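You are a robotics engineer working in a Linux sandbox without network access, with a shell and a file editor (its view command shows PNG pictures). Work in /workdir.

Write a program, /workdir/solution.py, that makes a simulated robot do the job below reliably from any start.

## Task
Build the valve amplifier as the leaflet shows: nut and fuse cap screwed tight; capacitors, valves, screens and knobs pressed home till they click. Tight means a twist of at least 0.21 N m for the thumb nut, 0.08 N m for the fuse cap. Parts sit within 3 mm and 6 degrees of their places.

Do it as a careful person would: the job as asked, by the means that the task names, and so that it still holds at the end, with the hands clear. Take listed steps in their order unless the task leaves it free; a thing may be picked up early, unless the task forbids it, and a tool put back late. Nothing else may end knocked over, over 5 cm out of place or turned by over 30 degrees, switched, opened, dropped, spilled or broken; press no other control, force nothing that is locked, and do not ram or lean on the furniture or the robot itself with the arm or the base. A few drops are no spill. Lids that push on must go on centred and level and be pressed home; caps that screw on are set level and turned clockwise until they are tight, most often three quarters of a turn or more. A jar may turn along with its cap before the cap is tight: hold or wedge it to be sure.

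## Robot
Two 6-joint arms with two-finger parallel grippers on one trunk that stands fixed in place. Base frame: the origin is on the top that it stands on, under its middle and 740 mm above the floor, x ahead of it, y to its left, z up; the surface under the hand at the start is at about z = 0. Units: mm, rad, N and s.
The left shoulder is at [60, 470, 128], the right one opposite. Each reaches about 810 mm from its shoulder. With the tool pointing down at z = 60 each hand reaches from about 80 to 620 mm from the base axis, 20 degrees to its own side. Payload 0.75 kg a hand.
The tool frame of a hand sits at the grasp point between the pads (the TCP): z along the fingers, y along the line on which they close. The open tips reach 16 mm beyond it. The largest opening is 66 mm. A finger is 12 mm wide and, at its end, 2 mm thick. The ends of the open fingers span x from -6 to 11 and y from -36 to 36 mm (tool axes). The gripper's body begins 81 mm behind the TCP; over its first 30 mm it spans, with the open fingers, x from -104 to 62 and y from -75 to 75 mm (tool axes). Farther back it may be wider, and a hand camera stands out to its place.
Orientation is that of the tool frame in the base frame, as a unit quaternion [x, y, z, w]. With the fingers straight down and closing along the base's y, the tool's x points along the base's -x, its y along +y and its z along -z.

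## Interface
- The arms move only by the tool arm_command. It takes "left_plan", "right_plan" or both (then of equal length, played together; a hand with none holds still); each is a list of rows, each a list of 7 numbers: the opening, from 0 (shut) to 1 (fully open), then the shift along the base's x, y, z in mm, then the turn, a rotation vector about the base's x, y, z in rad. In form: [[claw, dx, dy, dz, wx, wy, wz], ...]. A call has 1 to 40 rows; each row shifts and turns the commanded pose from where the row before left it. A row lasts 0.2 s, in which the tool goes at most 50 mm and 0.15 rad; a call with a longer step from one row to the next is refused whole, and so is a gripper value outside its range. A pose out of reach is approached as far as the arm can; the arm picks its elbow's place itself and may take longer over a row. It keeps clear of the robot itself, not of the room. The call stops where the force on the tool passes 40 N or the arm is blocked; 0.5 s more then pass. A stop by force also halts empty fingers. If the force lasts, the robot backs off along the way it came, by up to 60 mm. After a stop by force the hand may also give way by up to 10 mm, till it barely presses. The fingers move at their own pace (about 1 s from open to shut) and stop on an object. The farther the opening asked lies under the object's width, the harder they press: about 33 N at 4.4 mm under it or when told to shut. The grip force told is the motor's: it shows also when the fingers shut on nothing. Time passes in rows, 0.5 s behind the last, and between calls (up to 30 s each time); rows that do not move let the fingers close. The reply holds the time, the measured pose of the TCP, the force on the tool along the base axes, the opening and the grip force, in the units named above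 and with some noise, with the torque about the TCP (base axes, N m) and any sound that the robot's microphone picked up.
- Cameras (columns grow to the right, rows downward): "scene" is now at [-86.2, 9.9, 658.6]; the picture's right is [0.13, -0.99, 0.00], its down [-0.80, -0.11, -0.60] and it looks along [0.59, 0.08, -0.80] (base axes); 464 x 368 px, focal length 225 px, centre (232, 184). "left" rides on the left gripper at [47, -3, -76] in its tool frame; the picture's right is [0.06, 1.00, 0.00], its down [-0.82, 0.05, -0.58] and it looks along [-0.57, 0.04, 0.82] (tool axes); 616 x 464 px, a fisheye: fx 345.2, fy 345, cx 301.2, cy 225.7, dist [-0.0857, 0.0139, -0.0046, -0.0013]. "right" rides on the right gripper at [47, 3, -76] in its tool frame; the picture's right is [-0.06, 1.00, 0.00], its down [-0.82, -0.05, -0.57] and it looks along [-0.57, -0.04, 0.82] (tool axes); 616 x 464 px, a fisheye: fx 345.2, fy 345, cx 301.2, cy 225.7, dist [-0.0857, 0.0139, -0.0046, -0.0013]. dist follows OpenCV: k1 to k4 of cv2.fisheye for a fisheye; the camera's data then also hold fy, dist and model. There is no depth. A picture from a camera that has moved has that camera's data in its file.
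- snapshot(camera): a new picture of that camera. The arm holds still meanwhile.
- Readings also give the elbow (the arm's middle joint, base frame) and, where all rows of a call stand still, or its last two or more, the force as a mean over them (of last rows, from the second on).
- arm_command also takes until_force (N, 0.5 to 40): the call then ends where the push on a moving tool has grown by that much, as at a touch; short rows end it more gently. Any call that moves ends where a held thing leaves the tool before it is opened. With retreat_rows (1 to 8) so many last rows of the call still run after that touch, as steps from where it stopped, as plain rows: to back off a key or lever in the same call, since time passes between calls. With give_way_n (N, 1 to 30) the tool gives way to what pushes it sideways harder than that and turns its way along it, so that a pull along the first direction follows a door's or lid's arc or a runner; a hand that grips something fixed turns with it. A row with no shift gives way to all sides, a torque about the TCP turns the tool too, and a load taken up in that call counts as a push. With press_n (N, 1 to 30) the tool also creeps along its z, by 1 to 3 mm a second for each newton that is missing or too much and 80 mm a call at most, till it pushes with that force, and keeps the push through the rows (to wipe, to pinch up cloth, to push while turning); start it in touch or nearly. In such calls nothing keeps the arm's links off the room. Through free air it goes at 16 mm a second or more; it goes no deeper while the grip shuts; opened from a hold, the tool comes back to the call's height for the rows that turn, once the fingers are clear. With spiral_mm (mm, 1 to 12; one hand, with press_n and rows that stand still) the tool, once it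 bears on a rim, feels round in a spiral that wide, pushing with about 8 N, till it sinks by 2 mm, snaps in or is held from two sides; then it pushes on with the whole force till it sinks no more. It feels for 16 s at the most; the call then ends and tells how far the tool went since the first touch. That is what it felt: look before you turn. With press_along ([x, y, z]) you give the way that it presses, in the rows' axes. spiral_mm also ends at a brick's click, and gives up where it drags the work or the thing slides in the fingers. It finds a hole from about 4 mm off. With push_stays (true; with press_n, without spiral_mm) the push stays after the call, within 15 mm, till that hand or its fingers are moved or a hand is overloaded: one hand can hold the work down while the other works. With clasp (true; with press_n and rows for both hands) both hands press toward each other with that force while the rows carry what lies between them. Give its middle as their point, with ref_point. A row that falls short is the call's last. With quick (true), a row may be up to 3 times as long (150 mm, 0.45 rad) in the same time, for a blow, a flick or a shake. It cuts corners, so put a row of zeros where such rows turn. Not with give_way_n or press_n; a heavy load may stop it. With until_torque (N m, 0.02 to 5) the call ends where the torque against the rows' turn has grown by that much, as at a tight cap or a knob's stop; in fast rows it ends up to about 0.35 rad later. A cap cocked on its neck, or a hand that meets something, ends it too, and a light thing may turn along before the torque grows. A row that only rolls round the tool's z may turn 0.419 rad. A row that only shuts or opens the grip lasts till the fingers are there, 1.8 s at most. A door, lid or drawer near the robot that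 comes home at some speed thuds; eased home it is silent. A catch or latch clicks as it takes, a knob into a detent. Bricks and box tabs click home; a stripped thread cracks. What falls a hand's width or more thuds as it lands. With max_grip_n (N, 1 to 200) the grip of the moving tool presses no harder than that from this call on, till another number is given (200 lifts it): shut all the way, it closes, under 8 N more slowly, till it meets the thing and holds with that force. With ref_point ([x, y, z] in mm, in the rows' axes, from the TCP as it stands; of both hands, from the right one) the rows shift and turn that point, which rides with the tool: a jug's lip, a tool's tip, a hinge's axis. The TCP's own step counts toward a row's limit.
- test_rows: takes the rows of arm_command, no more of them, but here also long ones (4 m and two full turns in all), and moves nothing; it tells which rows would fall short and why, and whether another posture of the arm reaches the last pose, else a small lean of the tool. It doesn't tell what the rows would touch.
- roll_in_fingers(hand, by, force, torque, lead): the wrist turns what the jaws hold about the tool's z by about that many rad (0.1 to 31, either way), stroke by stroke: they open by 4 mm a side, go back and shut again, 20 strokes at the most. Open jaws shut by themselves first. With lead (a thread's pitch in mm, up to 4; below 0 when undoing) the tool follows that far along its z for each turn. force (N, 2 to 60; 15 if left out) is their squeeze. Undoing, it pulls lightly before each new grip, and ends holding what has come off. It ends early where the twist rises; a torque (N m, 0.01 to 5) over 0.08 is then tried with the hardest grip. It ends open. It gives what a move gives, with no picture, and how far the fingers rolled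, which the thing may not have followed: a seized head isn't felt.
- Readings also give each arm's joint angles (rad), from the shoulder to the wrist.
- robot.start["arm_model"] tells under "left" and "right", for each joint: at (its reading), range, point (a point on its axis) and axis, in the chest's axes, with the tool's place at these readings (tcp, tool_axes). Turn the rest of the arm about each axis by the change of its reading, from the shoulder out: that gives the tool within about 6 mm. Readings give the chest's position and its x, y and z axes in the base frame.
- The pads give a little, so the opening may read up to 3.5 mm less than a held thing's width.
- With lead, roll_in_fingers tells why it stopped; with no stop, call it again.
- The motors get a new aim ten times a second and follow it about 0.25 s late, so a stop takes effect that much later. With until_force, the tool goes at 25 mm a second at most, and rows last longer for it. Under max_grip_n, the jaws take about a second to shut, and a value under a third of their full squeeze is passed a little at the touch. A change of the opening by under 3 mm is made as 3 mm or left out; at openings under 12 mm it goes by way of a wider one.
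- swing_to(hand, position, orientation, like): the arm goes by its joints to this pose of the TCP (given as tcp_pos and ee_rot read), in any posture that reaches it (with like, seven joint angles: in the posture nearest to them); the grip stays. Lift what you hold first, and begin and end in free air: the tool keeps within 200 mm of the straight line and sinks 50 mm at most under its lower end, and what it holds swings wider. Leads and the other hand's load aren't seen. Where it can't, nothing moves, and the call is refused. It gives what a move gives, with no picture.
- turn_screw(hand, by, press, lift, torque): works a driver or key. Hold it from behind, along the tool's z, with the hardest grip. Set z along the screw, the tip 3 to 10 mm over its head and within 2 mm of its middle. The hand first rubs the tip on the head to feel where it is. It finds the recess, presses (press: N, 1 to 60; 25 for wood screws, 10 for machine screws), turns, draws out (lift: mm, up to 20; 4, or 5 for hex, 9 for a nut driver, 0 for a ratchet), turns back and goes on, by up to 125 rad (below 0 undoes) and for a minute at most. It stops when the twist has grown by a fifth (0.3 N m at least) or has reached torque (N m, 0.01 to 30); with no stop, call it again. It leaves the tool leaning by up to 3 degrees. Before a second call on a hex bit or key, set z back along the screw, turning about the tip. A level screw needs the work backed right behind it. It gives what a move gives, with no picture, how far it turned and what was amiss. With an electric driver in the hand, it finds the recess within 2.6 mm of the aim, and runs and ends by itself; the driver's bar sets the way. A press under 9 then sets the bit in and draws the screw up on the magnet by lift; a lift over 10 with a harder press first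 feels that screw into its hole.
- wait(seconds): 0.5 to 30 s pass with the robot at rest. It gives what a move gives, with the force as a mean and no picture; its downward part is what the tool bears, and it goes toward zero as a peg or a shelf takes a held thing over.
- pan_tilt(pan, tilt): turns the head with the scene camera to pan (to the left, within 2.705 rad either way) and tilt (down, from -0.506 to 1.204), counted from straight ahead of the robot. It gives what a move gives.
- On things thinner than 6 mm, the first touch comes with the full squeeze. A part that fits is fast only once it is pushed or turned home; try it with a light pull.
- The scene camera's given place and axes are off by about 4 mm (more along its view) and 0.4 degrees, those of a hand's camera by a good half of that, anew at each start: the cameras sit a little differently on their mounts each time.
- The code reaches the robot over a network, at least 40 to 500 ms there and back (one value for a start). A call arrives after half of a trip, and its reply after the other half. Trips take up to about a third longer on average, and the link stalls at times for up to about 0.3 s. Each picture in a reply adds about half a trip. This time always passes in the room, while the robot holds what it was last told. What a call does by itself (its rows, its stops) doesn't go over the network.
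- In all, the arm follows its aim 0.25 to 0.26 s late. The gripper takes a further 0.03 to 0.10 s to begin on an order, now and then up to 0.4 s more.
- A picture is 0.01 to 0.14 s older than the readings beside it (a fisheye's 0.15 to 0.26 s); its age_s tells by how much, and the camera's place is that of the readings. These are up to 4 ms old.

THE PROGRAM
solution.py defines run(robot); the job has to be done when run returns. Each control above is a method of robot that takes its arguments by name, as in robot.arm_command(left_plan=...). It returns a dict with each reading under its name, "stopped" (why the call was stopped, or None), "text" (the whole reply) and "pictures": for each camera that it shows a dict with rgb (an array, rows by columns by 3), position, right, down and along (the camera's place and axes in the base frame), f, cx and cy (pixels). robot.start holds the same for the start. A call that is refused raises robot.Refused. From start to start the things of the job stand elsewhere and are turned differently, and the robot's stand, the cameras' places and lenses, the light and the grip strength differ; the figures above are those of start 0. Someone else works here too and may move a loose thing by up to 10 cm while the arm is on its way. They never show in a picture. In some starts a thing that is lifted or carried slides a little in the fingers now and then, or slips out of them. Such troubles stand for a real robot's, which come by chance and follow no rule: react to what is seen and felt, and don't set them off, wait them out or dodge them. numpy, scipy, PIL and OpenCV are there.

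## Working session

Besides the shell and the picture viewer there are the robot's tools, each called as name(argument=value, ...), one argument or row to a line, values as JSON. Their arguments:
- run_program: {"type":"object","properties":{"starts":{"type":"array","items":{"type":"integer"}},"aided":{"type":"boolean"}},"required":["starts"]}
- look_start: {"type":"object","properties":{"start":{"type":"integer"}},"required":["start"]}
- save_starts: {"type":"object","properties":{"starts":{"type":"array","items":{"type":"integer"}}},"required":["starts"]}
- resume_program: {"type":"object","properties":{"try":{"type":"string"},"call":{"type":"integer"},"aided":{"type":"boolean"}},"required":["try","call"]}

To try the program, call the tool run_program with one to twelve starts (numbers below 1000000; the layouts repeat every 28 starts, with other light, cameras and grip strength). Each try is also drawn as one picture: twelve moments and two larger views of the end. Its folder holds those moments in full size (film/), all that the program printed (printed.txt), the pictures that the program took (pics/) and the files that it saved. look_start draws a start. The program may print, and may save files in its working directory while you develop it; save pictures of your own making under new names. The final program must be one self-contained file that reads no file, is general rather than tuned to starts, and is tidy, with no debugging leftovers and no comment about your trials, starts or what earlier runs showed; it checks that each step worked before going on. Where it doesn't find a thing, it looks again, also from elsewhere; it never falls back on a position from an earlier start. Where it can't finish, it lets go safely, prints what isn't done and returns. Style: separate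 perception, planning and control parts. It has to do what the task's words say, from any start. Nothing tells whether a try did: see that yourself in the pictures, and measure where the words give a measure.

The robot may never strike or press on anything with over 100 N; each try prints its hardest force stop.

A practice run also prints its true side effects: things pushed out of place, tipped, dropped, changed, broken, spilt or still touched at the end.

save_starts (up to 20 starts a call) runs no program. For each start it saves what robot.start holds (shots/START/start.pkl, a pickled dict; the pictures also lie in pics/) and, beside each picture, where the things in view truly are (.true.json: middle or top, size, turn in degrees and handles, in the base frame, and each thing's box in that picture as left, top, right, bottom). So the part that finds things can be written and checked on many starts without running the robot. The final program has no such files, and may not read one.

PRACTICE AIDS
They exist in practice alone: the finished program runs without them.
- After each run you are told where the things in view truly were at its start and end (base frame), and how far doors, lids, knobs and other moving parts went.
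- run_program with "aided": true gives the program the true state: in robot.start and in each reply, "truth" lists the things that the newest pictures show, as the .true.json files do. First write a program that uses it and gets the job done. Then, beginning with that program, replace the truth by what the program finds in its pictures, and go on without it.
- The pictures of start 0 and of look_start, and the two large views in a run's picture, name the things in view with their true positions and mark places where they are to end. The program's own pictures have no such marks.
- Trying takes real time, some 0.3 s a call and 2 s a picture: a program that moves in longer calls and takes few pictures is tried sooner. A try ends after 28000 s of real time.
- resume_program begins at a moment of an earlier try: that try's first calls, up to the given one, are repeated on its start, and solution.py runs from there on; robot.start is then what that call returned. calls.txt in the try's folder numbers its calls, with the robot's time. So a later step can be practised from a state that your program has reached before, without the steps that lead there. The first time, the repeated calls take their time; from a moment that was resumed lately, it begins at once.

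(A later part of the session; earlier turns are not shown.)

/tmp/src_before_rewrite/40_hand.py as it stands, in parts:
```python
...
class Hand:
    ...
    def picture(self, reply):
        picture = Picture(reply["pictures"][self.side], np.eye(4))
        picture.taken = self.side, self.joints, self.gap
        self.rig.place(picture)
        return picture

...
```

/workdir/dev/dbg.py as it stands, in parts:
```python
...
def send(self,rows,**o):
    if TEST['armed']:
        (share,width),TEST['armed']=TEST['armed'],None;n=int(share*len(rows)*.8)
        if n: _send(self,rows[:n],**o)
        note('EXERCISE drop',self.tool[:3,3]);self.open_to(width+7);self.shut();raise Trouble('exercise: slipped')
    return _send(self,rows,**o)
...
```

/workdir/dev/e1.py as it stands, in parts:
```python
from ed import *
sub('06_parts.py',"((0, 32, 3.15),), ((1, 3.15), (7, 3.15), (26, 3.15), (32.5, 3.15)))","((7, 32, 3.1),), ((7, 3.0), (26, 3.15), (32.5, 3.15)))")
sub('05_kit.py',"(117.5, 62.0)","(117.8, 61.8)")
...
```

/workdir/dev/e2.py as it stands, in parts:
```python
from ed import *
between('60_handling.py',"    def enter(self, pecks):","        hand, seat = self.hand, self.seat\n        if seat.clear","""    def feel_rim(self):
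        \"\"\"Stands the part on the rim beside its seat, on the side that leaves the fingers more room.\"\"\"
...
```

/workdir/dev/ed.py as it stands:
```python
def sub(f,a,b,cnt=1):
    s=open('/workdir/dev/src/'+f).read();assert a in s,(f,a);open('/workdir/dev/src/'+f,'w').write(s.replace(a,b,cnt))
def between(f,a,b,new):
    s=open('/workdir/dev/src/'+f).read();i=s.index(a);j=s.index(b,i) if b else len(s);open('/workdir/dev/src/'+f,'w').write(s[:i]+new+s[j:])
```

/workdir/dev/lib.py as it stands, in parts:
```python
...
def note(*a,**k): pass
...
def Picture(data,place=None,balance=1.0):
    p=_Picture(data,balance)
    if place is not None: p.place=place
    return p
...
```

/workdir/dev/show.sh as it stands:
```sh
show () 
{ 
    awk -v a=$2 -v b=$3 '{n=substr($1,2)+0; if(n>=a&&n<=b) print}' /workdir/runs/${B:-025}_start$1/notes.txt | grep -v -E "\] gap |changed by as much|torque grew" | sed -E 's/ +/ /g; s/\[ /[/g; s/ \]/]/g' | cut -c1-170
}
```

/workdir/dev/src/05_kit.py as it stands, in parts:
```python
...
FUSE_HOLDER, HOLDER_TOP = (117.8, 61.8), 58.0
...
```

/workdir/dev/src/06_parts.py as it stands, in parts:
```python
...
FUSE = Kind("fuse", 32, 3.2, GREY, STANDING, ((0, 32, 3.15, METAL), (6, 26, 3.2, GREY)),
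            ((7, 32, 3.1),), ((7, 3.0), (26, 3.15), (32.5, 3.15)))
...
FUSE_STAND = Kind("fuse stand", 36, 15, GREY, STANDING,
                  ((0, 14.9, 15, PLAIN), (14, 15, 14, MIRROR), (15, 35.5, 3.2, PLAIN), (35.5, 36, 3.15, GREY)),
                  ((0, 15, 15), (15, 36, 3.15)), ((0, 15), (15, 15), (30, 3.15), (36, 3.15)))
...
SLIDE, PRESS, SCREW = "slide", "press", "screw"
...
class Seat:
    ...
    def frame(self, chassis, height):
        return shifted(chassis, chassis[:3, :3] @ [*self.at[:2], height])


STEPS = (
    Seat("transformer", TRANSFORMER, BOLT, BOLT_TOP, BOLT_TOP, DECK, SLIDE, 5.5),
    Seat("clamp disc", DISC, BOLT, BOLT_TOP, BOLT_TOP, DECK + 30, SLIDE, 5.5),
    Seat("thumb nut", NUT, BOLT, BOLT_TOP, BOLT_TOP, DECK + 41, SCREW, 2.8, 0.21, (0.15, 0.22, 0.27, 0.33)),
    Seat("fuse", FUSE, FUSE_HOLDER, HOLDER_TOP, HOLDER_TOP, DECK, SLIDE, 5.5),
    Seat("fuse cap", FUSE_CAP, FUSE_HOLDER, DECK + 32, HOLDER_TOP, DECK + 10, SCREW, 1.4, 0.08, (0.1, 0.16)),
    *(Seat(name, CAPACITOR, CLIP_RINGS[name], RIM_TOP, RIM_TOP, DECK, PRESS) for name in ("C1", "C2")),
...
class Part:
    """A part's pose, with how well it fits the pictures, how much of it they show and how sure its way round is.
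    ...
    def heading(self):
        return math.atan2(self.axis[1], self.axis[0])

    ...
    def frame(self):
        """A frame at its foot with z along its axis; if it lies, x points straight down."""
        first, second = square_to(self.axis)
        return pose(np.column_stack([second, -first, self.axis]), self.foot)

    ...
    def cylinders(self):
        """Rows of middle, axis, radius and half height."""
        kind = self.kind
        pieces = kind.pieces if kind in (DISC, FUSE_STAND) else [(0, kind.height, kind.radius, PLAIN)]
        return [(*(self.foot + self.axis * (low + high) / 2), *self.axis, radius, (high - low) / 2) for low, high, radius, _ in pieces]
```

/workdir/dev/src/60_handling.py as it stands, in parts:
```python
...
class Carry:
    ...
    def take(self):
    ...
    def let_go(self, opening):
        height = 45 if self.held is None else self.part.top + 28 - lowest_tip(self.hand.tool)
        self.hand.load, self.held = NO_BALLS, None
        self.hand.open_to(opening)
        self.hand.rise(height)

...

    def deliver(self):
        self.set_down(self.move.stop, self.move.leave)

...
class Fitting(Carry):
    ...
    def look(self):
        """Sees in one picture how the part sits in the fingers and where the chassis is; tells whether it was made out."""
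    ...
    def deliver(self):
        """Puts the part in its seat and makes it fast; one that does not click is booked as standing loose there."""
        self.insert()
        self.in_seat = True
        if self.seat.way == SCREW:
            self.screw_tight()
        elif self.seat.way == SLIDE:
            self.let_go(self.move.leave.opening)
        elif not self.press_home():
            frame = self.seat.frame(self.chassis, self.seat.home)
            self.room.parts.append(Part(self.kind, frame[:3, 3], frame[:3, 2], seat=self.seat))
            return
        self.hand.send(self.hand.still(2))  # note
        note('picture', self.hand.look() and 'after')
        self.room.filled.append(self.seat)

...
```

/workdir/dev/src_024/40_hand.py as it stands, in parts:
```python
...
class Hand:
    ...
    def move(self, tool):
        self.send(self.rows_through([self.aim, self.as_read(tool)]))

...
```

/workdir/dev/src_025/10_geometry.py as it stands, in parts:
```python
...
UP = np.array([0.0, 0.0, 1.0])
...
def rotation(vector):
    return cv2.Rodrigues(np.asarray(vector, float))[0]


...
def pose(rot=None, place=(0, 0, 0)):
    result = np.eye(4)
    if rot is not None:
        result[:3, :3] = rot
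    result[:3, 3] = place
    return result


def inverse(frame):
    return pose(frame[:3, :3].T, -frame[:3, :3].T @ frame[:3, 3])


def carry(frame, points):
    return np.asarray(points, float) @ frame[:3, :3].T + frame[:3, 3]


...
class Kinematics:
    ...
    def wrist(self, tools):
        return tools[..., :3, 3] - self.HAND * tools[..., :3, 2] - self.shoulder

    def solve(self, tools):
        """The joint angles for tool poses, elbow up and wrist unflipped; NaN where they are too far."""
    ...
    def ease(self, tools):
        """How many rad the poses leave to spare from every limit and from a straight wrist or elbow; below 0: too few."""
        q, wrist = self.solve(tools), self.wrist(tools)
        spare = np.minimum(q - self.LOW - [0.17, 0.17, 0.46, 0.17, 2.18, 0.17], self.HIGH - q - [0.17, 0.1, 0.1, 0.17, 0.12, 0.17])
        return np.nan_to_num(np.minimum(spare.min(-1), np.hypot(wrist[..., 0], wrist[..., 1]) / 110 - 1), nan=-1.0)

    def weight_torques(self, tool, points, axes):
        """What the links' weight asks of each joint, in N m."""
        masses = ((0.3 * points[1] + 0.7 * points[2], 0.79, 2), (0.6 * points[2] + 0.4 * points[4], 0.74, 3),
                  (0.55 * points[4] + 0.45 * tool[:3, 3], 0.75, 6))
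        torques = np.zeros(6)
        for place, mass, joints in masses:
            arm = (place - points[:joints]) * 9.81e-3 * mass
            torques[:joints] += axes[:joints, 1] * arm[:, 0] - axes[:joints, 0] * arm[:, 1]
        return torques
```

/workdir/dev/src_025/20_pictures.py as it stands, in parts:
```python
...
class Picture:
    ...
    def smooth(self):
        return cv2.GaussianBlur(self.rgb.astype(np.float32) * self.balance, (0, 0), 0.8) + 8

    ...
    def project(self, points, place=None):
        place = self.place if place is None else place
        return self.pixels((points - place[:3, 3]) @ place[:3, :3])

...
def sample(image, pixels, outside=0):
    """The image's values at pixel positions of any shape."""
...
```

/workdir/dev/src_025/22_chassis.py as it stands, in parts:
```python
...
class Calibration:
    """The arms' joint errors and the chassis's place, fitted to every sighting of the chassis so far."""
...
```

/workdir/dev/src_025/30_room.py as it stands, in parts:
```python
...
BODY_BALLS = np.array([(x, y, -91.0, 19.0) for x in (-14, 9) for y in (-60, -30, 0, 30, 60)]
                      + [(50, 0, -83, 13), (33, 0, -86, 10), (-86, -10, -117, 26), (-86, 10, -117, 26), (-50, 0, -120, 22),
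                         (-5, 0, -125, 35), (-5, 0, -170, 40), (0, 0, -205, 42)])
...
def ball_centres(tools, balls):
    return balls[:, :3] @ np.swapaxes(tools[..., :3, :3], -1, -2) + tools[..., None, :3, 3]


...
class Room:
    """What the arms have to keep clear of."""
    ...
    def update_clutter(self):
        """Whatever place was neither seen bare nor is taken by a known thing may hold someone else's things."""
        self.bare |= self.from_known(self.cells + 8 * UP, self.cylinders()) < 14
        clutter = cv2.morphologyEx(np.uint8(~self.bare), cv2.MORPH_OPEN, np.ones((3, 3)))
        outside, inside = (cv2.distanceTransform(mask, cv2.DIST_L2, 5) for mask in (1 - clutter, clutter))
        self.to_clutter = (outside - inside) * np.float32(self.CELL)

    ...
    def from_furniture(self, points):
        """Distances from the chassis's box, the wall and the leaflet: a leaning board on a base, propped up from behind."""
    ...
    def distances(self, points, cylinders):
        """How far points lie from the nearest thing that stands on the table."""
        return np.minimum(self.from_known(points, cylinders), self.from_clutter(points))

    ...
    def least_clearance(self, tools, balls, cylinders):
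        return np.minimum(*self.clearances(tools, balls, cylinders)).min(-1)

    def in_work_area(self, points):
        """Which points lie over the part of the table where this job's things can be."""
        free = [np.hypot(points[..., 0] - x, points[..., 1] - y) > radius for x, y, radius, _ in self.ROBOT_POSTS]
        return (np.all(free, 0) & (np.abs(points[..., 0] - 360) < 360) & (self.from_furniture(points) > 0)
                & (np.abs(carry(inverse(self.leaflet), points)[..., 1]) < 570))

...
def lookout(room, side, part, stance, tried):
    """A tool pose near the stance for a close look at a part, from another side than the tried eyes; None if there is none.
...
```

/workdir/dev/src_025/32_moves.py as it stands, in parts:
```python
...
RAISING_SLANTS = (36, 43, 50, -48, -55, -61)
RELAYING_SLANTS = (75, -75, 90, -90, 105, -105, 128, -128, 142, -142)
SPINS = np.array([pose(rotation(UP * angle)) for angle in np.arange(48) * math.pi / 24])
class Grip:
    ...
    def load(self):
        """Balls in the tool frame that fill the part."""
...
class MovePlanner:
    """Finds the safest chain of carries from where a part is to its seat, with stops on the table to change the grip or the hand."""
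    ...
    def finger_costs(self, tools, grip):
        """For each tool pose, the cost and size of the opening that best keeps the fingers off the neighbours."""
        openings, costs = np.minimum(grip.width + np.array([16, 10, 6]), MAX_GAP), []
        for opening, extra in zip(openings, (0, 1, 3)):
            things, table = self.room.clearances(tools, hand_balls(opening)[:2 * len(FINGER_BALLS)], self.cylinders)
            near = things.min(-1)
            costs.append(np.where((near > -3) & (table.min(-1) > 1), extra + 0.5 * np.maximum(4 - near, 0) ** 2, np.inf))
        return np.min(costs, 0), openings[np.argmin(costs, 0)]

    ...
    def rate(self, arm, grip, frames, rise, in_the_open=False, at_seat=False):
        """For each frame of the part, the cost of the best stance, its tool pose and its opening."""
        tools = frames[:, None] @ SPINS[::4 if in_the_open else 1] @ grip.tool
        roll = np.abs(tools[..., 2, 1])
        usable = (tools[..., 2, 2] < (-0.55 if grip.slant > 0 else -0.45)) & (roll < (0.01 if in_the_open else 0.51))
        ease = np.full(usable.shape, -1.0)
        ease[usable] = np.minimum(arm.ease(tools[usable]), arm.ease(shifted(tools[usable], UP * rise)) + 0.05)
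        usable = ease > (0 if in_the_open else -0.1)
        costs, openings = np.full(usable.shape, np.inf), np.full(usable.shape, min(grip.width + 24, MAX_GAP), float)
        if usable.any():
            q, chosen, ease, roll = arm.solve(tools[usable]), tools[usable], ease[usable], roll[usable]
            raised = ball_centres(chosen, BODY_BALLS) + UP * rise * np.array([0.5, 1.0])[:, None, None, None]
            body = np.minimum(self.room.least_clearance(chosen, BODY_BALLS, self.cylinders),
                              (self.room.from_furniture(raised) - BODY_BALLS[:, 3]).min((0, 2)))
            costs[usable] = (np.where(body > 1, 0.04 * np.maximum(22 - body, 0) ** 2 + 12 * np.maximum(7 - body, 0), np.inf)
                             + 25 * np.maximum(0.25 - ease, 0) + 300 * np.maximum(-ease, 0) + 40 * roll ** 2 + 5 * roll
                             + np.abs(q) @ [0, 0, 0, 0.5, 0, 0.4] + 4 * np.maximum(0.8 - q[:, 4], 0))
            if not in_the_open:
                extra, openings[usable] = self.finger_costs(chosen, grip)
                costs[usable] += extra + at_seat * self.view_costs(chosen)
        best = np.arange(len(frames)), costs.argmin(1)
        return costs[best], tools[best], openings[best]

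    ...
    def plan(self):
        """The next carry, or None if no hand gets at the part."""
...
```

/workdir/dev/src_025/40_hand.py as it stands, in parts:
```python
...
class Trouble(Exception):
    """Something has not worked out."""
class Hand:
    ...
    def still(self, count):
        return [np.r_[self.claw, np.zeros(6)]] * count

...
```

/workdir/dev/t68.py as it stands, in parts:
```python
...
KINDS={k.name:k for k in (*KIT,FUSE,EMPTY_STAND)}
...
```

```bash
cd /workdir/dev; cat > e3.py <<'EOF'
from ed import *
sub('32_moves.py',"105, -105, 128, -128, 142, -142)","105, -105, 116, -116, 128, -128, 142, -142)")
between('32_moves.py',"            near = things.min(-1)","        return np.min(costs, 0)","""            near, low = things.min(-1), table.min(-1)
            cost = extra + 0.5 * np.maximum(4 - near, 0) ** 2 + 6 * np.maximum(1 - low, 0)
            costs.append(np.where((near > -3) & (low > -2.2), cost, np.inf))
""")
between('32_moves.py',"            raised = ball_centres(chosen","            if not in_the_open:","""            centres, radii = ball_centres(chosen, BODY_BALLS), BODY_BALLS[:, 3]
            raised = centres + UP * rise * np.array([0.5, 1.0])[:, None, None, None]
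            body = np.minimum(self.room.least_clearance(chosen, BODY_BALLS, self.cylinders),
                              (self.room.from_furniture(raised) - radii).min((0, 2)))
            from_shoulder = (np.linalg.norm((centres - arm.shoulder)[..., :2], axis=-1) - radii).min(-1)
            costs[usable] = (np.where(body > 1, 0.04 * np.maximum(22 - body, 0) ** 2 + 12 * np.maximum(7 - body, 0), np.inf)
                             + 0.02 * np.maximum(136 - from_shoulder, 0) ** 2
                             + 25 * np.maximum(0.25 - ease, 0) + 300 * np.maximum(-ease, 0) + 40 * roll ** 2 + 5 * roll
                             + np.abs(q) @ [0, 0, 0, 0.5, 0, 0.4] + 4 * np.maximum(0.8 - q[:, 4], 0))
""")
between('10_geometry.py','        """How many rad the poses leave',"    def weight_torques","""        \"\"\"How many rad the poses leave to spare from the limits, a straight wrist or elbow and the mast; below 0: too few.\"\"\"
        q, out = self.solve(tools), np.linalg.norm(self.wrist(tools)[..., :2], axis=-1)
        spare = np.minimum(q - self.LOW - [0.17, 0.17, 0.46, 0.17, 2.18, 0.17], self.HIGH - q - [0.17, 0.1, 0.1, 0.17, 0.12, 0.17])
        from_mast = np.maximum(1.56 - q[..., 0], (410 - out) / 200)
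        return np.nan_to_num(np.min([spare.min(-1), out / 110 - 1, from_mast], 0), nan=-1.0)

""")
EOF
python3 e3.py; OMP_NUM_THREADS=1 python3 t103.py | grep plan; cat t24.py | head -30; cat t68.py | head -30; ls /workdir/runs | tr '\n' ' ' | cut -c1-2500
```

```text
plan False ('left', -116, np.float64(48.902827904075586))
plan False ('right', -116, np.float64(57.773745986857676))
plan True ('right', -61, np.float64(50.94595358205275))
from lib import *
KINDS={k.name:k for k in KIT}
def stocked(run):
    D,C,room,pics=session(run)
    room.parts=[Part(KINDS[n],f,a,fit,1,w) for n,f,a,fit,w in pickle.load(open(f'stock_{run}.pkl','rb'))]
    for P in pics: room.bare|=bare_cells(P,room.cells)
    room.update_clutter();return room,pics
LK=[]
if __name__=='__main__':
  for run in RUNS[int(sys.argv[1])::2]:
    room,pics=stocked(run);loose=list(room.parts);out=[];t=time.time()
    for seat in STEPS:
        tgt=seat.frame(room.calibration.chassis,seat.home)[:3,3]
        part=min([p for p in loose if p.kind is (FUSE_STAND if seat.kind is FUSE else seat.kind)],key=lambda p:np.linalg.norm(p.middle-tgt));loose.remove(part);w=''
        for k in range(5):
            m=MovePlanner(room,part,seat,[]).plan()
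            if m is None: w+='NONE';break
            T=lookout(room,m.side,part,m.take.tool,[]);arm=room.calibration.arms[m.side]
            if T is None: w+='NOLOOK'
            else:
                eye=(T@room.calibration.mount(m.side))[:3,3];sg=unit(eye-part.middle);LK.append((part.state==LYING and part.kind in TUBES,abs(sg@part.axis),sg[2],np.linalg.norm(eye-part.middle),travel_time(arm.solve(T),arm.solve(m.take.tool)),room.least_clearance(T,hand_balls(66),room.cylinders())))
            if k==0: w+='%.0f:'%m.cost
            w+='%s%d%s '%(m.side[0],m.grip.slant,'' if m.take.opening>=min(66,m.grip.width+16) else '!');room.parts.remove(part)
            if m.stop is None: room.filled.append(seat);break
            part=m.stop;room.parts.append(part)
        out.append(seat.name[-4:].replace(' ','')+' '+w.strip())
    print(run[4:],'%.0fs'%(time.time()-t),' | '.join(out),flush=True)
  a=np.array(LK,float)
  for f in (0,1): print(np.percentile(a[a[:,0]==f],[0,5,50,95,100],axis=0))
from lib import *
KINDS={k.name:k for k in (*KIT,FUSE,EMPTY_STAND)}
def state(run,call):
    D,C,room,pics=session(run);snap=[x for x in D['log'][:call] if 'parts' in x][-1]
    room.bare=D['bare'];room.parts=[Part(KINDS[n],f,a,way_round=1.0) for n,f,a in snap['parts']];room.filled=[s for s in STEPS if s.name in snap['filled']]
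    room.update_clutter();return D,C,room,pics
if __name__=='__main__':
  for run,call,kind in (('019_start313',222,FUSE_CAP),('019_start318',488,GREEN_VALVE)):
    D,C,room,pics=state(run,call);part=room.loose(kind)[0];seat=STEPS[len(room.filled)]
    print(run,part.middle,part.axis,C.chassis[:2,3],room.leaflet[:2,3],room.leaflet[:2,0],'true at start',[c for k,c in true_parts(int(run[-3:])) if k is kind])
    print('furn',room.from_furniture(part.middle[None]),'clutter',room.from_clutter(part.middle[None]),[(p.kind.name,p.middle) for p in room.parts if p is not part and np.linalg.norm(p.middle-part.middle)<90])
    P=MovePlanner(room,part,seat,[])
    for side in SIDES:
        arm=C.arms[side]
        for slant in UPRIGHT_SLANTS+RAISING_SLANTS+RELAYING_SLANTS:
            grip=Grip(kind,slant);tools=part.frame@SPINS@grip.tool
            roll=np.abs(tools[...,2,1]);us=(tools[...,2,2]<(-0.55 if slant>0 else -0.45))&(roll<0.51)
            if not us.any(): continue
            tools=tools[us];ease=np.minimum(arm.ease(tools),arm.ease(shifted(tools,UP*50))+0.05)
            if ease.max()<-0.3: continue
            ok=ease>0
            th,tb=room.clearances(tools,BODY_BALLS,P.cylinders);body=np.minimum(th.min(-1),tb.min(-1));fc=P.finger_costs(tools,grip)[0]
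            c=P.rate(arm,grip,part.frame[None],50)[0]
            there=P.rate(arm,grip,seat.frame(C.chassis,seat.home)[None],seat.clear-seat.home+15,at_seat=True)[0]
            print(side,slant,'ease %.2f'%ease.max(),ok.sum(),'body',body[ok].max() if ok.any() else body.max(),'fing',fc[ok].min() if ok.any() else '',c,'seat',there)
002_start1 004_start0 005_start0 005_start4 005_start8 006_start0 006_start11 006_start4 006_start8 007_start0 008_start0 008_start12 008_start25 009_start1 009_start15 009_start18 009_start19 009_start2 009_start22 009_start23 009_start27 009_start7 009_start9 010_start0 011_start0 011_start23 012_start0 012_start23 013_start0 013_start23 013_start9 014_start0 014_start12 014_start23 014_start9 015_start101 015_start102 015_start104 015_start105 015_start108 015_start110 015_start115 015_start116 015_start118 019_start308 019_start309 019_start310 019_start313 019_start315 019_start316 019_start317 019_start318 019_start319 019_start320 020_start319 021_start308 022_start308 023_start319 024_start321 024_start322 024_start323 024_start324 024_start327 024_start330 024_start331 024_start333 024_start335 024_start341 024_start345 024_start346 025_start364 025_start367 025_start369 025_start373 025_start374 025_start376 025_start379 025_start380 025_start384 025_start386 025_start389 025_start391 
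```

```bash
cd /workdir/dev; cat > t111.py <<'EOF'
# planner over all layouts, with jitter
from t68 import *
import glob,os
runs={}
for d in sorted(glob.glob('/workdir/runs/0[12][4-9]_start*')):
    r=d.split('/')[-1]
    if r[:3] in('015','019','024','025'): runs[int(r.split('start')[1])%28]=r
def start_room(lay):
    f='room_%d.pkl'%lay
    if not os.path.exists(f):
        run=runs[lay];D=load(run);i=[i for i,x in enumerate(D['log']) if x.get('parts')][0];e=D['log'][i]
        cal=dict(D['cal']);pickle.dump(dict(cal=cal,leaflet=D['leaflet'],wall=D.get('wall',2000),bare=D['bare'],parts=e['parts']),open(f,'wb'))
    D=pickle.load(open(f,'rb'));C=Calibration();C.__dict__.update({k:v for k,v in D['cal'].items() if k!='arms'})
    room=Room(C,D['leaflet'],D['wall'] if D['wall']<1000 else (700 if lay in (2,3,21,22,24,26) else 750)-8);room.bare=D['bare'].copy()
    room.parts=[Part(KINDS[n],f,a,way_round=1.0) for n,f,a in D['parts']];room.update_clutter();return room
def chain(room,part,seat):
    w='';c=0
    for k in range(5):
        m=MovePlanner(room,part,seat,[]).plan()
        if m is None: w+='NONE';c=999;room.parts.remove(part);room.filled.append(seat);break
        arm=room.calibration.arms[m.side];c=c or m.cost
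        if lookout(room,m.side,part,m.take.tool,[]) is None: w+='(NOLOOK)'
        e=min(arm.ease(m.take.tool),arm.ease(m.leave.tool));b=room.least_clearance(m.take.tool,BODY_BALLS,room.cylinders(part))
        w+='%s%d%s%s '%(m.side[0],m.grip.slant,'(e%.2f)'%e if e<0.05 else '','(b%.0f)'%b if b<8 else '');room.parts.remove(part)
        if m.stop is None: room.filled.append(seat);break
        part=m.stop;room.parts.append(part)
    return c,w.strip()
if __name__=='__main__':
  rng=np.random.default_rng(int(sys.argv[2]))
  for lay in range(int(sys.argv[1]),28,2):
    room=start_room(lay)
    for p in room.parts:
        mid=p.middle+np.r_[rng.normal(size=2)*2.5,0];p.axis=rotation(UP*rng.normal()*0.04)@p.axis;p.foot=mid-p.axis*p.kind.height/2
    loose=list(room.parts);out=[];t=time.time();n=0
    for seat in STEPS:
        tgt=seat.frame(room.calibration.chassis,seat.home)[:3,3]
        cand=[p for p in loose if p.kind is (FUSE_STAND if seat.kind is FUSE else seat.kind)]
        if not cand: out.append(seat.name+' MISSING');room.filled.append(seat);continue
        part=min(cand,key=lambda p:np.linalg.norm(p.middle-tgt));loose.remove(part)
        c,w=chain(room,part,seat);n+=len(w.split())
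        if c>55 or '(' in w or (seat.kind is FUSE and (c>15)): out.append('%s %.0f:%s'%(seat.name,c,w))
    print(lay,'%.0fs'%(time.time()-t),n,' | '.join(out),flush=True)
EOF
for i in 0 1; do OMP_NUM_THREADS=1 timeout 570 python3 t111.py $i 1 > mc$i.txt 2>&1 & done; wait; cat mc0.txt mc1.txt | sort -n | cut -c1-330
```

```text
                                ~~~~~~~~~~~~~~~~~~~~~~~~~~~~~~~~~~~~~~~~~~~~~~~~~~~~^^^
    room=start_room(lay)
    run=runs[lay];D=load(run);i=[i for i,x in enumerate(D['log']) if x.get('parts')][0];e=D['log'][i]
  File "/workdir/dev/t111.py", line 11, in start_room
  File "/workdir/dev/t111.py", line 31, in <module>
0 35s 35 
IndexError: list index out of range
Traceback (most recent call last):
1 23s 31 
2 25s 33 
3 24s 32 
4 26s 35 V4 61:l-142 l43 l0 | V5 29:l-61(e0.01) r0
5 22s 32 
7 27s 35 V1 30:r-55(e0.01) l0
9 17s 31 fuse 15:r35 | V3 46:l-61(b7) l0
11 23s 33 
13 22s 34 screen V2 26:l50(e0.03) l0 | screen V3 32:r50(e0.03) l0
15 30s 36 screen V3 57:r-116 r-48 l0
17 26s 34 V3 29:r-61(b7) l0
19 26s 34 C1 27:l-61(e0.04) l0 | V1 25:r50(e0.04) l0
21 28s 33 
23 21s 31 
25 22s 34 C2 26:l43(e0.04) l0
27 30s 36 
```

```bash
cd /workdir/dev; sed -i "s/i=\[i for i,x in enumerate(D\['log'\]) if x.get('parts')\]\[0\];e=D\['log'\]\[i\]/i=[i for i,x in enumerate(D['log']) if x.get('parts')];e=D['log'][i[0]] if i else print(run,'no parts')/" t111.py; python3 - <<'EOF'
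import glob
runs={}
for d in sorted(glob.glob('/workdir/runs/0[12][4-9]_start*')):
    r=d.split('/')[-1]
    if r[:3] in('015','019','024','025'): runs[int(r.split('start')[1])%28]=r
print(sorted(runs.items()))
EOF
ls stock_*; cat /workdir/runs/015_start118/notes.txt | head -5;  cat /workdir/runs/015_start118/printed.txt | head
```

```text
[(0, '025_start364'), (1, '019_start309'), (2, '019_start310'), (3, '025_start367'), (4, '015_start116'), (5, '025_start369'), (6, '015_start118'), (7, '019_start315'), (8, '019_start316'), (9, '025_start373'), (10, '025_start374'), (11, '019_start319'), (12, '025_start376'), (13, '024_start321'), (14, '024_start322'), (15, '025_start379'), (16, '025_start380'), (17, '015_start101'), (18, '015_start102'), (19, '024_start327'), (20, '025_start384'), (21, '015_start105'), (22, '025_start386'), (23, '024_start331'), (24, '015_start108'), (25, '025_start389'), (26, '015_start110'), (27, '025_start391')]
stock_008_start0.pkl
stock_008_start12.pkl
stock_008_start25.pkl
stock_009_start1.pkl
stock_009_start15.pkl
stock_009_start18.pkl
stock_009_start19.pkl
stock_009_start2.pkl
stock_009_start22.pkl
stock_009_start23.pkl
stock_009_start27.pkl
stock_009_start7.pkl
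stock_009_start9.pkl
[3 5s] CRASH
[3 5s] END cpu 6.10 MB 162
Traceback (most recent call last):
  File "solution.py", line 2053, in build
    try: _build(self)
         ~~~~~~^^^^^^
  File "solution.py", line 2006, in build
    self.scout.survey()
    ~~~~~~~~~~~~~~~~~^^
  File "solution.py", line 1654, in survey
    self.find_furniture()
    ~~~~~~~~~~~~~~~~~~~^^
```

```bash
cd /workdir/dev; sed -i "s/  for lay in range(int(sys.argv\[1\]),28,2):/  for lay in [l for l in range(int(sys.argv[1]),28,2) if l!=6]:/" t111.py; OMP_NUM_THREADS=1 timeout 570 python3 t111.py 0 2 > mc0.txt 2>&1 & OMP_NUM_THREADS=1 timeout 570 python3 t111.py 1 2 > mc1.txt 2>&1; wait; cat mc0.txt mc1.txt | sort -n | cut -c1-330
```

```text
0 29s 35 
1 20s 31 
2 29s 33 
3 24s 32 
4 24s 34 V5 29:l-61(e0.02) r0
5 21s 32 
7 31s 35 V1 35:r-55(e0.04) l0
8 32s 35 
9 25s 32 fuse 15:r35 | C2 34:l36(e-0.01) l0
10 25s 34 screen V2 29:l50(e0.01) l0
11 25s 33 screen V2 72:l105 l43 l0
12 29s 33 
13 27s 34 screen V3 31:r50(e0.03) l0
14 30s 34 
15 31s 35 C1 33:r-61(b7) l-10 | C2 43:r50(e-0.00) r-20 | screen V3 58:r-116 r-48 l0
16 30s 34 
17 25s 34 V3 36:r-61(b6) l0
18 26s 32 
19 28s 34 V1 25:r50(e0.05) l0
20 24s 33 V2 46:l116(b7) l-48 l0
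21 22s 33 
22 37s 37 screen V4 45:r50(e0.00) r0
23 21s 31 
24 29s 34 
25 25s 34 C2 25:l43(e0.05) l0
26 24s 34 V4 31:l-61(b8) l0 | screen V2 48:l36(e-0.04) l0
27 28s 36 
```

```bash
cd /workdir/dev; cat > t112.py <<'EOF'
from t111 import *
rng=np.random.default_rng(int(sys.argv[2]));t=time.time();N=bad=0
while time.time()-t<520:
    lay=rng.choice([l for l in range(28) if l!=6]);room=start_room(lay);k=rng.integers(len(STEPS));seat=STEPS[k]
    for s in STEPS[:k]:
        c=room.loose(s.kind)
        if c: room.parts.remove(c[0])
        room.filled.append(s)
    c=room.loose(seat.kind)
    if not c: continue
    part=c[rng.integers(len(c))];old=part.middle
    for _ in range(30):
        mid=old+heading(rng.uniform(0,6.28))*rng.uniform(30,100);part.axis=rotation(UP*rng.normal()*0.3)@part.axis;part.foot=mid-part.axis*part.kind.height/2
        pts=part.core*[1,1,0]+UP*10;free=(room.distances(pts,room.cylinders(part))-part.kind.radius).min()
        if free>12 and room.in_work_area(pts).all(): break
    else: continue
    mid=part.middle;furn=(room.from_furniture(pts)-part.kind.radius).min();loc=carry(inverse(room.leaflet),mid)
    c,w=chain(room,part,seat);N+=1
    if c>500 or 'NOLOOK' in w: bad+=1;print(lay,seat.name,mid.round(),'was',old[:2].round(),'free %.0f furn %.0f'%(free,furn),'leaf',loc[:2].round(),'r %.0f'%min(np.hypot(mid[0]-60,abs(mid[1])-470),999),w,flush=True)
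print(N,bad)
EOF
for i in 0 1; do OMP_NUM_THREADS=1 timeout 570 python3 t112.py 0 $i > mc$i.txt 2>&1 & done; wait; cat mc0.txt mc1.txt | cut -c1-200
```

```text
342 0
350 0
```

```bash
cd /workdir/dev; cat >> src/27_edges.py <<'EOF'


def holder_is_empty(picture, mouth):
    """Whether the fuse holder's mouth, at this frame, shows black inside its rim."""
    ring = np.array([heading(angle) for angle in np.arange(12) * math.pi / 6])
    inside, rim = (np.median(sample(picture.smooth, picture.project(carry(mouth, radius * ring)))) for radius in (1.8, 5.5))
    note('mouth', float(inside / rim))
    return inside < 0.7 * rim
EOF
cat > t113.py <<'EOF'
from lib import *
import lib
lib.note=lambda *a:print('%.2f'%a[1],end=' ')
for c in pickle.load(open('fuse_after.pkl','rb')):
    P=Picture(c['data'],c['place'],c['balance']);print(c['run'][-3:],end=': ')
    for dx,dy in ((0,0),(1.5,0),(-1.5,0),(0,1.5),(0,-1.5)): holder_is_empty(P,STEPS[3].frame(c['chassis'],HOLDER_TOP)@pose(None,[dx,dy,0]))
    print()
EOF
OMP_NUM_THREADS=1 python3 t113.py
```

```text
321: 1.54 1.18 1.71 1.17 1.47 
322: 1.65 1.62 1.61 1.40 1.66 
323: 1.20 1.04 1.08 1.38 1.35 
324: 1.10 1.01 1.59 0.70 1.27 
327: 1.42 1.05 1.12 1.14 1.16 
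330: 1.24 1.17 1.49 0.80 1.36 
331: 1.93 0.69 2.77 2.15 0.81 
333: 1.79 0.88 1.83 1.78 1.55 
335: 1.99 1.92 1.36 1.55 1.13 
341: 1.60 1.92 1.60 1.27 1.72 
346: 2.15 2.33 1.78 1.97 2.38 
364: 1.66 1.41 1.48 1.28 1.53 
367: 1.46 1.24 1.48 0.96 1.45 
369: 1.33 1.48 1.35 1.17 1.46 
373: 4.50 3.97 3.30 3.92 4.00 
374: 1.60 1.50 1.40 1.15 1.58 
376: 0.31 0.39 0.32 0.28 0.36 
379: 1.81 2.03 1.50 1.80 1.38 
380: 1.69 1.26 1.57 1.18 1.59 
384: 1.39 1.31 1.57 1.08 1.41 
386: 1.47 0.93 1.93 0.91 1.62 
389: 1.83 1.63 1.70 1.98 1.80 
391: 2.00 1.62 1.55 1.81 1.32 
```

```bash
cd /workdir/dev; python3 - <<'EOF'
from ed import *
between('27_edges.py',"    inside, rim = (np.median",None,"""    inside, rim = (np.percentile(sample(picture.smooth[..., 1], picture.project(carry(mouth, r * ring))), 70) for r in (1.8, 5.5))
    note('mouth', float(inside / rim))
    return inside < 0.6 * rim
""")
sub('60_handling.py',"""        elif self.seat.way == SLIDE:
            self.let_go(self.move.leave.opening)
""","""        elif self.seat.way == SLIDE:
            self.let_go(self.move.leave.opening)
            if self.kind is FUSE:
                self.check_fuse()
""")
sub('60_handling.py',"""    def deliver(self):
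        \"\"\"Puts the part in its seat""","""    def check_fuse(self):
        self.hand.send(self.hand.still(2))
        if holder_is_empty(self.hand.look(), self.seat.frame(self.chassis, HOLDER_TOP)):
            self.in_seat = False
            raise Trouble("the fuse is not in its holder")

    def deliver(self):
        \"\"\"Puts the part in its seat""")
EOF
OMP_NUM_THREADS=1 python3 t113.py | awk '{m=9;for(i=2;i<=NF;i++) if($i<m)m=$i; printf "%s %s(%s) ", $1,$2,m}'; echo; grep -a "TROUBLE.*\(slipped\|not in the fingers\)" /workdir/runs/0{15,19,24}_start*/notes.txt | cut -c15-120; cat dbg.py | sed -n '2p;38,200p'
```

```text
321: 1.66(1.39) 322: 1.80(1.49) 323: 1.38(0.90) 324: 1.19(0.52) 327: 1.48(1.07) 330: 1.31(0.73) 331: 2.35(1.56) 333: 1.76(1.15) 335: 2.06(1.29) 341: 1.67(1.37) 346: 2.46(2.11) 364: 1.80(1.40) 367: 1.53(0.97) 369: 1.38(1.15) 373: 4.29(2.90) 374: 2.03(1.36) 376: 0.33(0.31) 379: 1.90(1.46) 380: 1.98(1.01) 384: 1.39(1.06) 386: 1.61(0.97) 389: 1.90(1.41) 391: 2.18(1.45) 
015_start101/notes.txt:[750 1476s] TROUBLE the black valve is not in the fingers
015_start101/notes.txt:[767 1501s] TROUBLE the black valve is not in the fingers
015_start102/notes.txt:[101 205s] TROUBLE the thumb nut is not in the fingers
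015_start102/notes.txt:[168 331s] TROUBLE the thumb nut is not in the fingers
015_start104/notes.txt:[152 362s] TROUBLE the thumb nut is not in the fingers
015_start104/notes.txt:[190 442s] TROUBLE the fuse cap is not in the fingers
015_start105/notes.txt:[165 322s] TROUBLE the thumb nut is not in the fingers
015_start105/notes.txt:[747 1372s] TROUBLE the black valve is not in the fingers
015_start105/notes.txt:[764 1402s] TROUBLE the black valve is not in the fingers
015_start108/notes.txt:[772 1461s] TROUBLE the blue knob is not in the fingers
015_start108/notes.txt:[789 1480s] TROUBLE the blue knob is not in the fingers
015_start108/notes.txt:[804 1501s] TROUBLE the blue knob is not in the fingers
015_start115/notes.txt:[157 361s] TROUBLE the thumb nut is not in the fingers
015_start116/notes.txt:[157 347s] TROUBLE the thumb nut is not in the fingers
015_start116/notes.txt:[490 1007s] TROUBLE the green valve is not in the fingers
015_start116/notes.txt:[507 1033s] TROUBLE the green valve is not in the fingers
015_start116/notes.txt:[524 1060s] TROUBLE the green valve is not in the fingers
019_start316/notes.txt:[678 1369s] TROUBLE the part has slipped out of the fingers
019_start316/notes.txt:[860 1736s] TROUBLE the part has slipped out of the fingers
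019_start318/notes.txt:[57 164s] TROUBLE the part has slipped out of the fingers
024_start321/notes.txt:[266 547s] TROUBLE the fuse cap is not in the fingers
024_start322/notes.txt:[111 243s] TROUBLE the thumb nut is not in the fingers
024_start323/notes.txt:[1046 2141s] TROUBLE the black valve is not in the fingers
024_start323/notes.txt:[1055 2160s] TROUBLE the black valve is not in the fingers
024_start323/notes.txt:[1063 2176s] TROUBLE the black valve is not in the fingers
024_start323/notes.txt:[1071 2193s] TROUBLE the black valve is not in the fingers
024_start323/notes.txt:[1080 2210s] TROUBLE the black valve is not in the fingers
024_start323/notes.txt:[1088 2226s] TROUBLE the black valve is not in the fingers
024_start324/notes.txt:[246 565s] TROUBLE the fuse cap is not in the fingers
024_start324/notes.txt:[269 601s] TROUBLE the fuse cap is not in the fingers
024_start324/notes.txt:[284 622s] TROUBLE the fuse cap is not in the fingers
024_start327/notes.txt:[775 1520s] TROUBLE the red valve is not in the fingers
024_start330/notes.txt:[121 267s] TROUBLE the thumb nut is not in the fingers
024_start330/notes.txt:[907 1834s] TROUBLE the red valve is not in the fingers
024_start331/notes.txt:[275 589s] TROUBLE the capacitor is not in the fingers
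024_start335/notes.txt:[227 457s] TROUBLE the fuse cap is not in the fingers
024_start345/notes.txt:[65 180s] TROUBLE the ring transformer is not in the fingers
024_start345/notes.txt:[277 636s] TROUBLE the fuse is not in the fingers
024_start345/notes.txt:[287 655s] TROUBLE the fuse is not in the fingers
024_start345/notes.txt:[297 677s] TROUBLE the fuse is not in the fingers
024_start345/notes.txt:[310 711s] TROUBLE the fuse is not in the fingers
024_start345/notes.txt:[321 731s] TROUBLE the fuse is not in the fingers
FUSE_SHARE,DROP_SHARE,DROPS=0.3,0.5,2
    note('END','cpu',time.process_time(),'MB',resource.getrusage(resource.RUSAGE_SELF).ru_maxrss//1024);save()
Rig.call=call;Hand.look=look;Builder.build=build
np.set_printoptions(precision=1,suppress=True,linewidth=170)
# ---- exercises of the recovery paths, for practice only
RND=random.SystemRandom();TEST=dict(fuse=RND.random()<FUSE_SHARE,drops=sorted(RND.sample(range(6,27),DROPS)) if RND.random()<DROP_SHARE else [],takes=0,armed=None)
_fill=Builder.fill_one;_insert=Fitting.insert;_take=Carry.take;_send=Hand.send
def fill_one(self,seats):
    try: return _fill(self,seats)
    except Trouble as t:
        note('GIVEN UP',seats[0].name,t);return seats[0]
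def insert(self):
    if self.kind is FUSE and TEST['fuse']:
        TEST['fuse']=False;self.hover();note('EXERCISE fuse');raise Trouble('exercise')
    _insert(self)
def take(self):
    TEST['takes']+=1;TEST['armed']=None;_take(self)
    if TEST['takes'] in TEST['drops']: TEST['armed']=(RND.choice([0,RND.random()]),self.move.grip.width)
def send(self,rows,**o):
    if TEST['armed']:
        (share,width),TEST['armed']=TEST['armed'],None;n=int(share*len(rows)*.8)
        if n: _send(self,rows[:n],**o)
        note('EXERCISE drop',self.tool[:3,3]);self.open_to(width+7);self.shut();raise Trouble('exercise: slipped')
    return _send(self,rows,**o)
Builder.fill_one=fill_one;Fitting.insert=insert;Carry.take=take;Hand.send=send
```

```bash
cd /workdir/dev; python3 - <<'EOF'
from ed import *
between('27_edges.py',"    inside, rim = (np.percentile","    note('mouth'","""    inside, rim = (np.percentile(sample(picture.smooth[..., 1], picture.project(carry(mouth, radius * ring))), rank)
                   for radius, rank in ((1.8, 70), (5.5, 40)))
""")
EOF
OMP_NUM_THREADS=1 python3 t113.py | awk '{m=9;for(i=2;i<=NF;i++) if($i<m)m=$i; printf "%s %s(%s) ", $1,$2,m}'; echo; . ./show.sh; B=019 show 316 672 679;echo;  B=019 show 316 855 861; echo; B=019 show 318 52 58; grep -a "left the tool" /workdir/runs/02[45]_start*/notes.txt | cut -c15-160
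```

```text
321: 1.83(1.46) 322: 2.02(1.65) 323: 1.50(1.20) 324: 1.27(0.81) 327: 1.56(1.29) 330: 1.47(0.97) 331: 2.55(1.72) 333: 2.12(1.35) 335: 2.29(1.55) 341: 1.81(1.55) 346: 2.51(2.51) 364: 1.91(1.60) 367: 1.64(1.25) 369: 1.64(1.36) 373: 4.75(3.74) 374: 2.24(1.51) 376: 0.34(0.32) 379: 2.00(1.70) 380: 2.14(1.50) 384: 1.56(1.22) 386: 1.92(1.12) 389: 2.05(1.93) 391: 2.27(1.54) 
[672 1355s] look red valve lying fit 0.85 view 1.00 way 11.11 9.94 moved [-1.3 1. 0.] turn 0.46
[672 1355s] plan right -105 35.54 16.00 [457.7 -183.7 13.] [1. 0.1 0.] -> (([140., 20., 13.]), 'lying')
[674 1361s] settled 1 [-0.8 -0.3 0.2] [0.2 0. -0.1]
[676 1365s] at False [0.8 -1.1 -1.1] [0.3 0.9 3.3]
[677 1367s] taken [38.5 -0.6 -1.] [-55.3 -0.2 14.8]
[678 1369s] stopped in row 4 (right hand): the held thing left the tool; the commanded pose is now the measured one
[678 1369s] TROUBLE the part has slipped out of the fingers

[855 1724s] push 20 [-2.6 -5.6 -0.2] [0.7 3.9 19.5] 12.30
[856 1726s] push 26 [-2.8 -5.6 -0.5] [2.6 6.4 25.3] 12.30
[857 1728s] stopped in row 5 (right hand): the force on the tool passed its limit at 40 N (the readings are from after the stop); the commanded pose is now the me
[857 1728s] push 31 [-2.7 -6.6 -0.3] [1.8 6.9 4.6] 12.60
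[858 1732s] heard: snap
[858 1732s] push 36 [-8.6 -18.3 -18.6] [1.2 3.8 23.4] 12.00
[860 1736s] stopped in row 4 (right hand): the held thing left the tool; the commanded pose is now the measured one
[860 1736s] TROUBLE the part has slipped out of the fingers

[53 157s] settled 1 [0.6 0.1 0.1] [0.2 -0.1 0.1]
[55 161s] at False [-0. -0.7 0.4] [2.1 -0.8 2.4]
[56 162s] taken [3. -0.4 21.5] [-0. 0.1 -57.3]
[57 164s] stopped in row 4 (left hand): the held thing left the tool; the commanded pose is now the measured one
[57 164s] TROUBLE the part has slipped out of the fingers
025_start373/notes.txt:[120 256s]     stopped in row 1 (left hand): the held thing left the tool; the commanded pose is now the measured one
```

```bash
cd /workdir/dev; cat > t114.py <<'EOF'
import glob,re,sys
pat=sys.argv[2]
for d in sorted(glob.glob('/workdir/runs/%s_start*'%sys.argv[1])):
    out=[];on=False;cur=None
    for l in open(d+'/notes.txt'):
        t=re.sub(r' +',' ',l.split('] ',1)[1].strip()).replace('[ ','[').replace(' ]',']')
        if t.startswith('====='): on=re.match('===== '+pat+'$',t);name=t[6:]
        if not on: continue
        if t.startswith('plan'): slant=t.split()[2]
        if t.startswith('taken'): cur=[name+'/'+slant];out.append(cur)
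        if t.startswith(('peck','seen')):
            v=[float(x) for x in t.split('[')[1].split(']')[0].split()];cur.append('%s%.1f(%.1f)%s'%('s'*(t[0]=='s'),-v[2],(v[0]**2+v[1]**2)**.5,'f' if t.endswith('False') else ''))
        if t.startswith('down'): cur.append('D%s'%t.split(']')[0].split()[-1])
        if t.startswith('TIGHT'): cur.append('T'+t.split()[1])
        if t.startswith('TROUBLE') and cur: cur.append('!!')
    print(d[-3:],' | '.join(' '.join(c[:14]) for c in out if len(c)>1)[:420])
EOF
python3 t114.py '02[45]' '(fuse cap|thumb nut)'
```

```text
321 thumb nut/0 5.4(0.7) s5.8(0.7) T38.19 | fuse cap/0 !! !! | fuse cap/0 -0.5(1.4) 1.9(0.6) s1.9(0.8) T20.49
322 thumb nut/0 !! !! | thumb nut/0 5.0(0.1) s5.3(0.1) T38.02 | fuse cap/0 1.3(1.4) s1.5(1.4) T21.28
323 thumb nut/0 4.6(0.4) s5.0(0.2) T38.50 | fuse cap/0 1.7(1.4) s1.9(1.1) T22.74
324 thumb nut/0 5.3(0.3) s5.7(0.4) T37.96 | fuse cap/10 !! !! !! !! | fuse cap/0 0.3(0.7) 2.9(0.4) s2.4(0.8) T22.28
327 thumb nut/0 6.7(0.8) s6.4(0.8) T38.36 | fuse cap/0 1.3(0.5) s2.1(0.4) T19.59
330 thumb nut/0 !! !! !! | thumb nut/0 1.2(1.2) 5.6(0.4) s6.0(0.6) T38.22 | fuse cap/0 1.8(0.8) s2.5(0.8) T21.84
331 thumb nut/0 5.2(0.9) s5.0(0.5) T38.19 | fuse cap/0 2.6(0.7) s2.0(0.5) T20.10
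333 thumb nut/0 4.5(0.3) s4.7(0.2) T38.14 | fuse cap/0 2.4(0.8) s2.3(0.6) T21.43
335 thumb nut/0 5.6(0.4) s5.3(0.3) T38.13 !! !! | fuse cap/0 1.8(0.3) s1.9(0.9) T22.72
341 thumb nut/0 3.7(0.8) s4.4(0.6) T38.08 | fuse cap/0 2.0(1.0) s2.0(0.9) T23.62
345 thumb nut/0 4.6(0.1) s4.7(0.1) T38.51
346 thumb nut/0 4.4(0.6) s4.9(0.4) T38.23 | fuse cap/0 1.6(0.3) s2.4(0.4) T19.83
364 thumb nut/0 5.4(0.2) s5.2(0.2) T38.90 | fuse cap/0 0.5(0.5) -1.2(2.3) -1.0(1.4) -1.5(1.5) 1.0(1.9) s1.3(1.7) -1.3(0.8) -1.5(1.1) -0.9(1.0) -1.6(0.9) 1.2(0.8) s1.4(0.8) T21.70
367 thumb nut/0 5.6(0.2) s5.7(0.6) T38.23 | fuse cap/0 3.3(0.8) s3.8(0.4) T19.83
369 thumb nut/0 5.4(0.8) s5.0(0.5) T38.08 | fuse cap/0 1.7(1.2) s1.8(1.3) T21.78
373 thumb nut/0 !! | thumb nut/0 3.7(0.6) s4.6(0.3) T38.27 | fuse cap/0 2.1(0.6) s2.3(0.4) T19.03
374 thumb nut/0 5.7(1.3) s4.2(0.4) T38.34 | fuse cap/0 2.7(0.5) s2.4(0.3) T21.46
376 thumb nut/0 3.5(0.3) s3.4(0.6) T38.27 | fuse cap/0 2.3(0.1) s2.2(0.2) T22.26
379 thumb nut/0 5.9(0.4) s5.6(0.3) T38.09 | fuse cap/0 -0.8(1.8) 1.7(1.2) s1.6(1.2) T18.91
380 thumb nut/0 5.0(0.4) s5.0(0.4) T38.35 | fuse cap/0 2.7(0.6) s3.7(0.3) T18.89
384 thumb nut/0 4.4(0.2) s5.1(0.4) T38.28 | fuse cap/0 2.3(0.6) s2.6(0.2) T21.22
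386 thumb nut/0 4.8(0.6) s4.9(0.4) T38.06 | fuse cap/0 !! | fuse cap/0 2.7(0.9) s2.2(0.9) T19.54
389 thumb nut/0 4.9(0.2) s4.8(0.3) T38.59 | fuse cap/0 1.2(2.6) s0.5(3.2) 3.0(0.7) s2.1(0.4) T19.48
391 thumb nut/0 5.8(0.4) s5.2(0.4) T38.24 | fuse cap/0 !! !! !! !! !! !!
```

```bash
cd /workdir/dev; python3 - <<'EOF'
from ed import *
sub('06_parts.py',"SCREW, 1.4, 0.08","SCREW, 1.1, 0.08")
EOF
python3 build.py dbg_plain.py; (OMP_NUM_THREADS=1 timeout 560 python3 mock.py 009_start22 2>&1 | tail -25 | cut -c1-200)
```

```text
The amplifier is built.
t 1568.0000000001112
```

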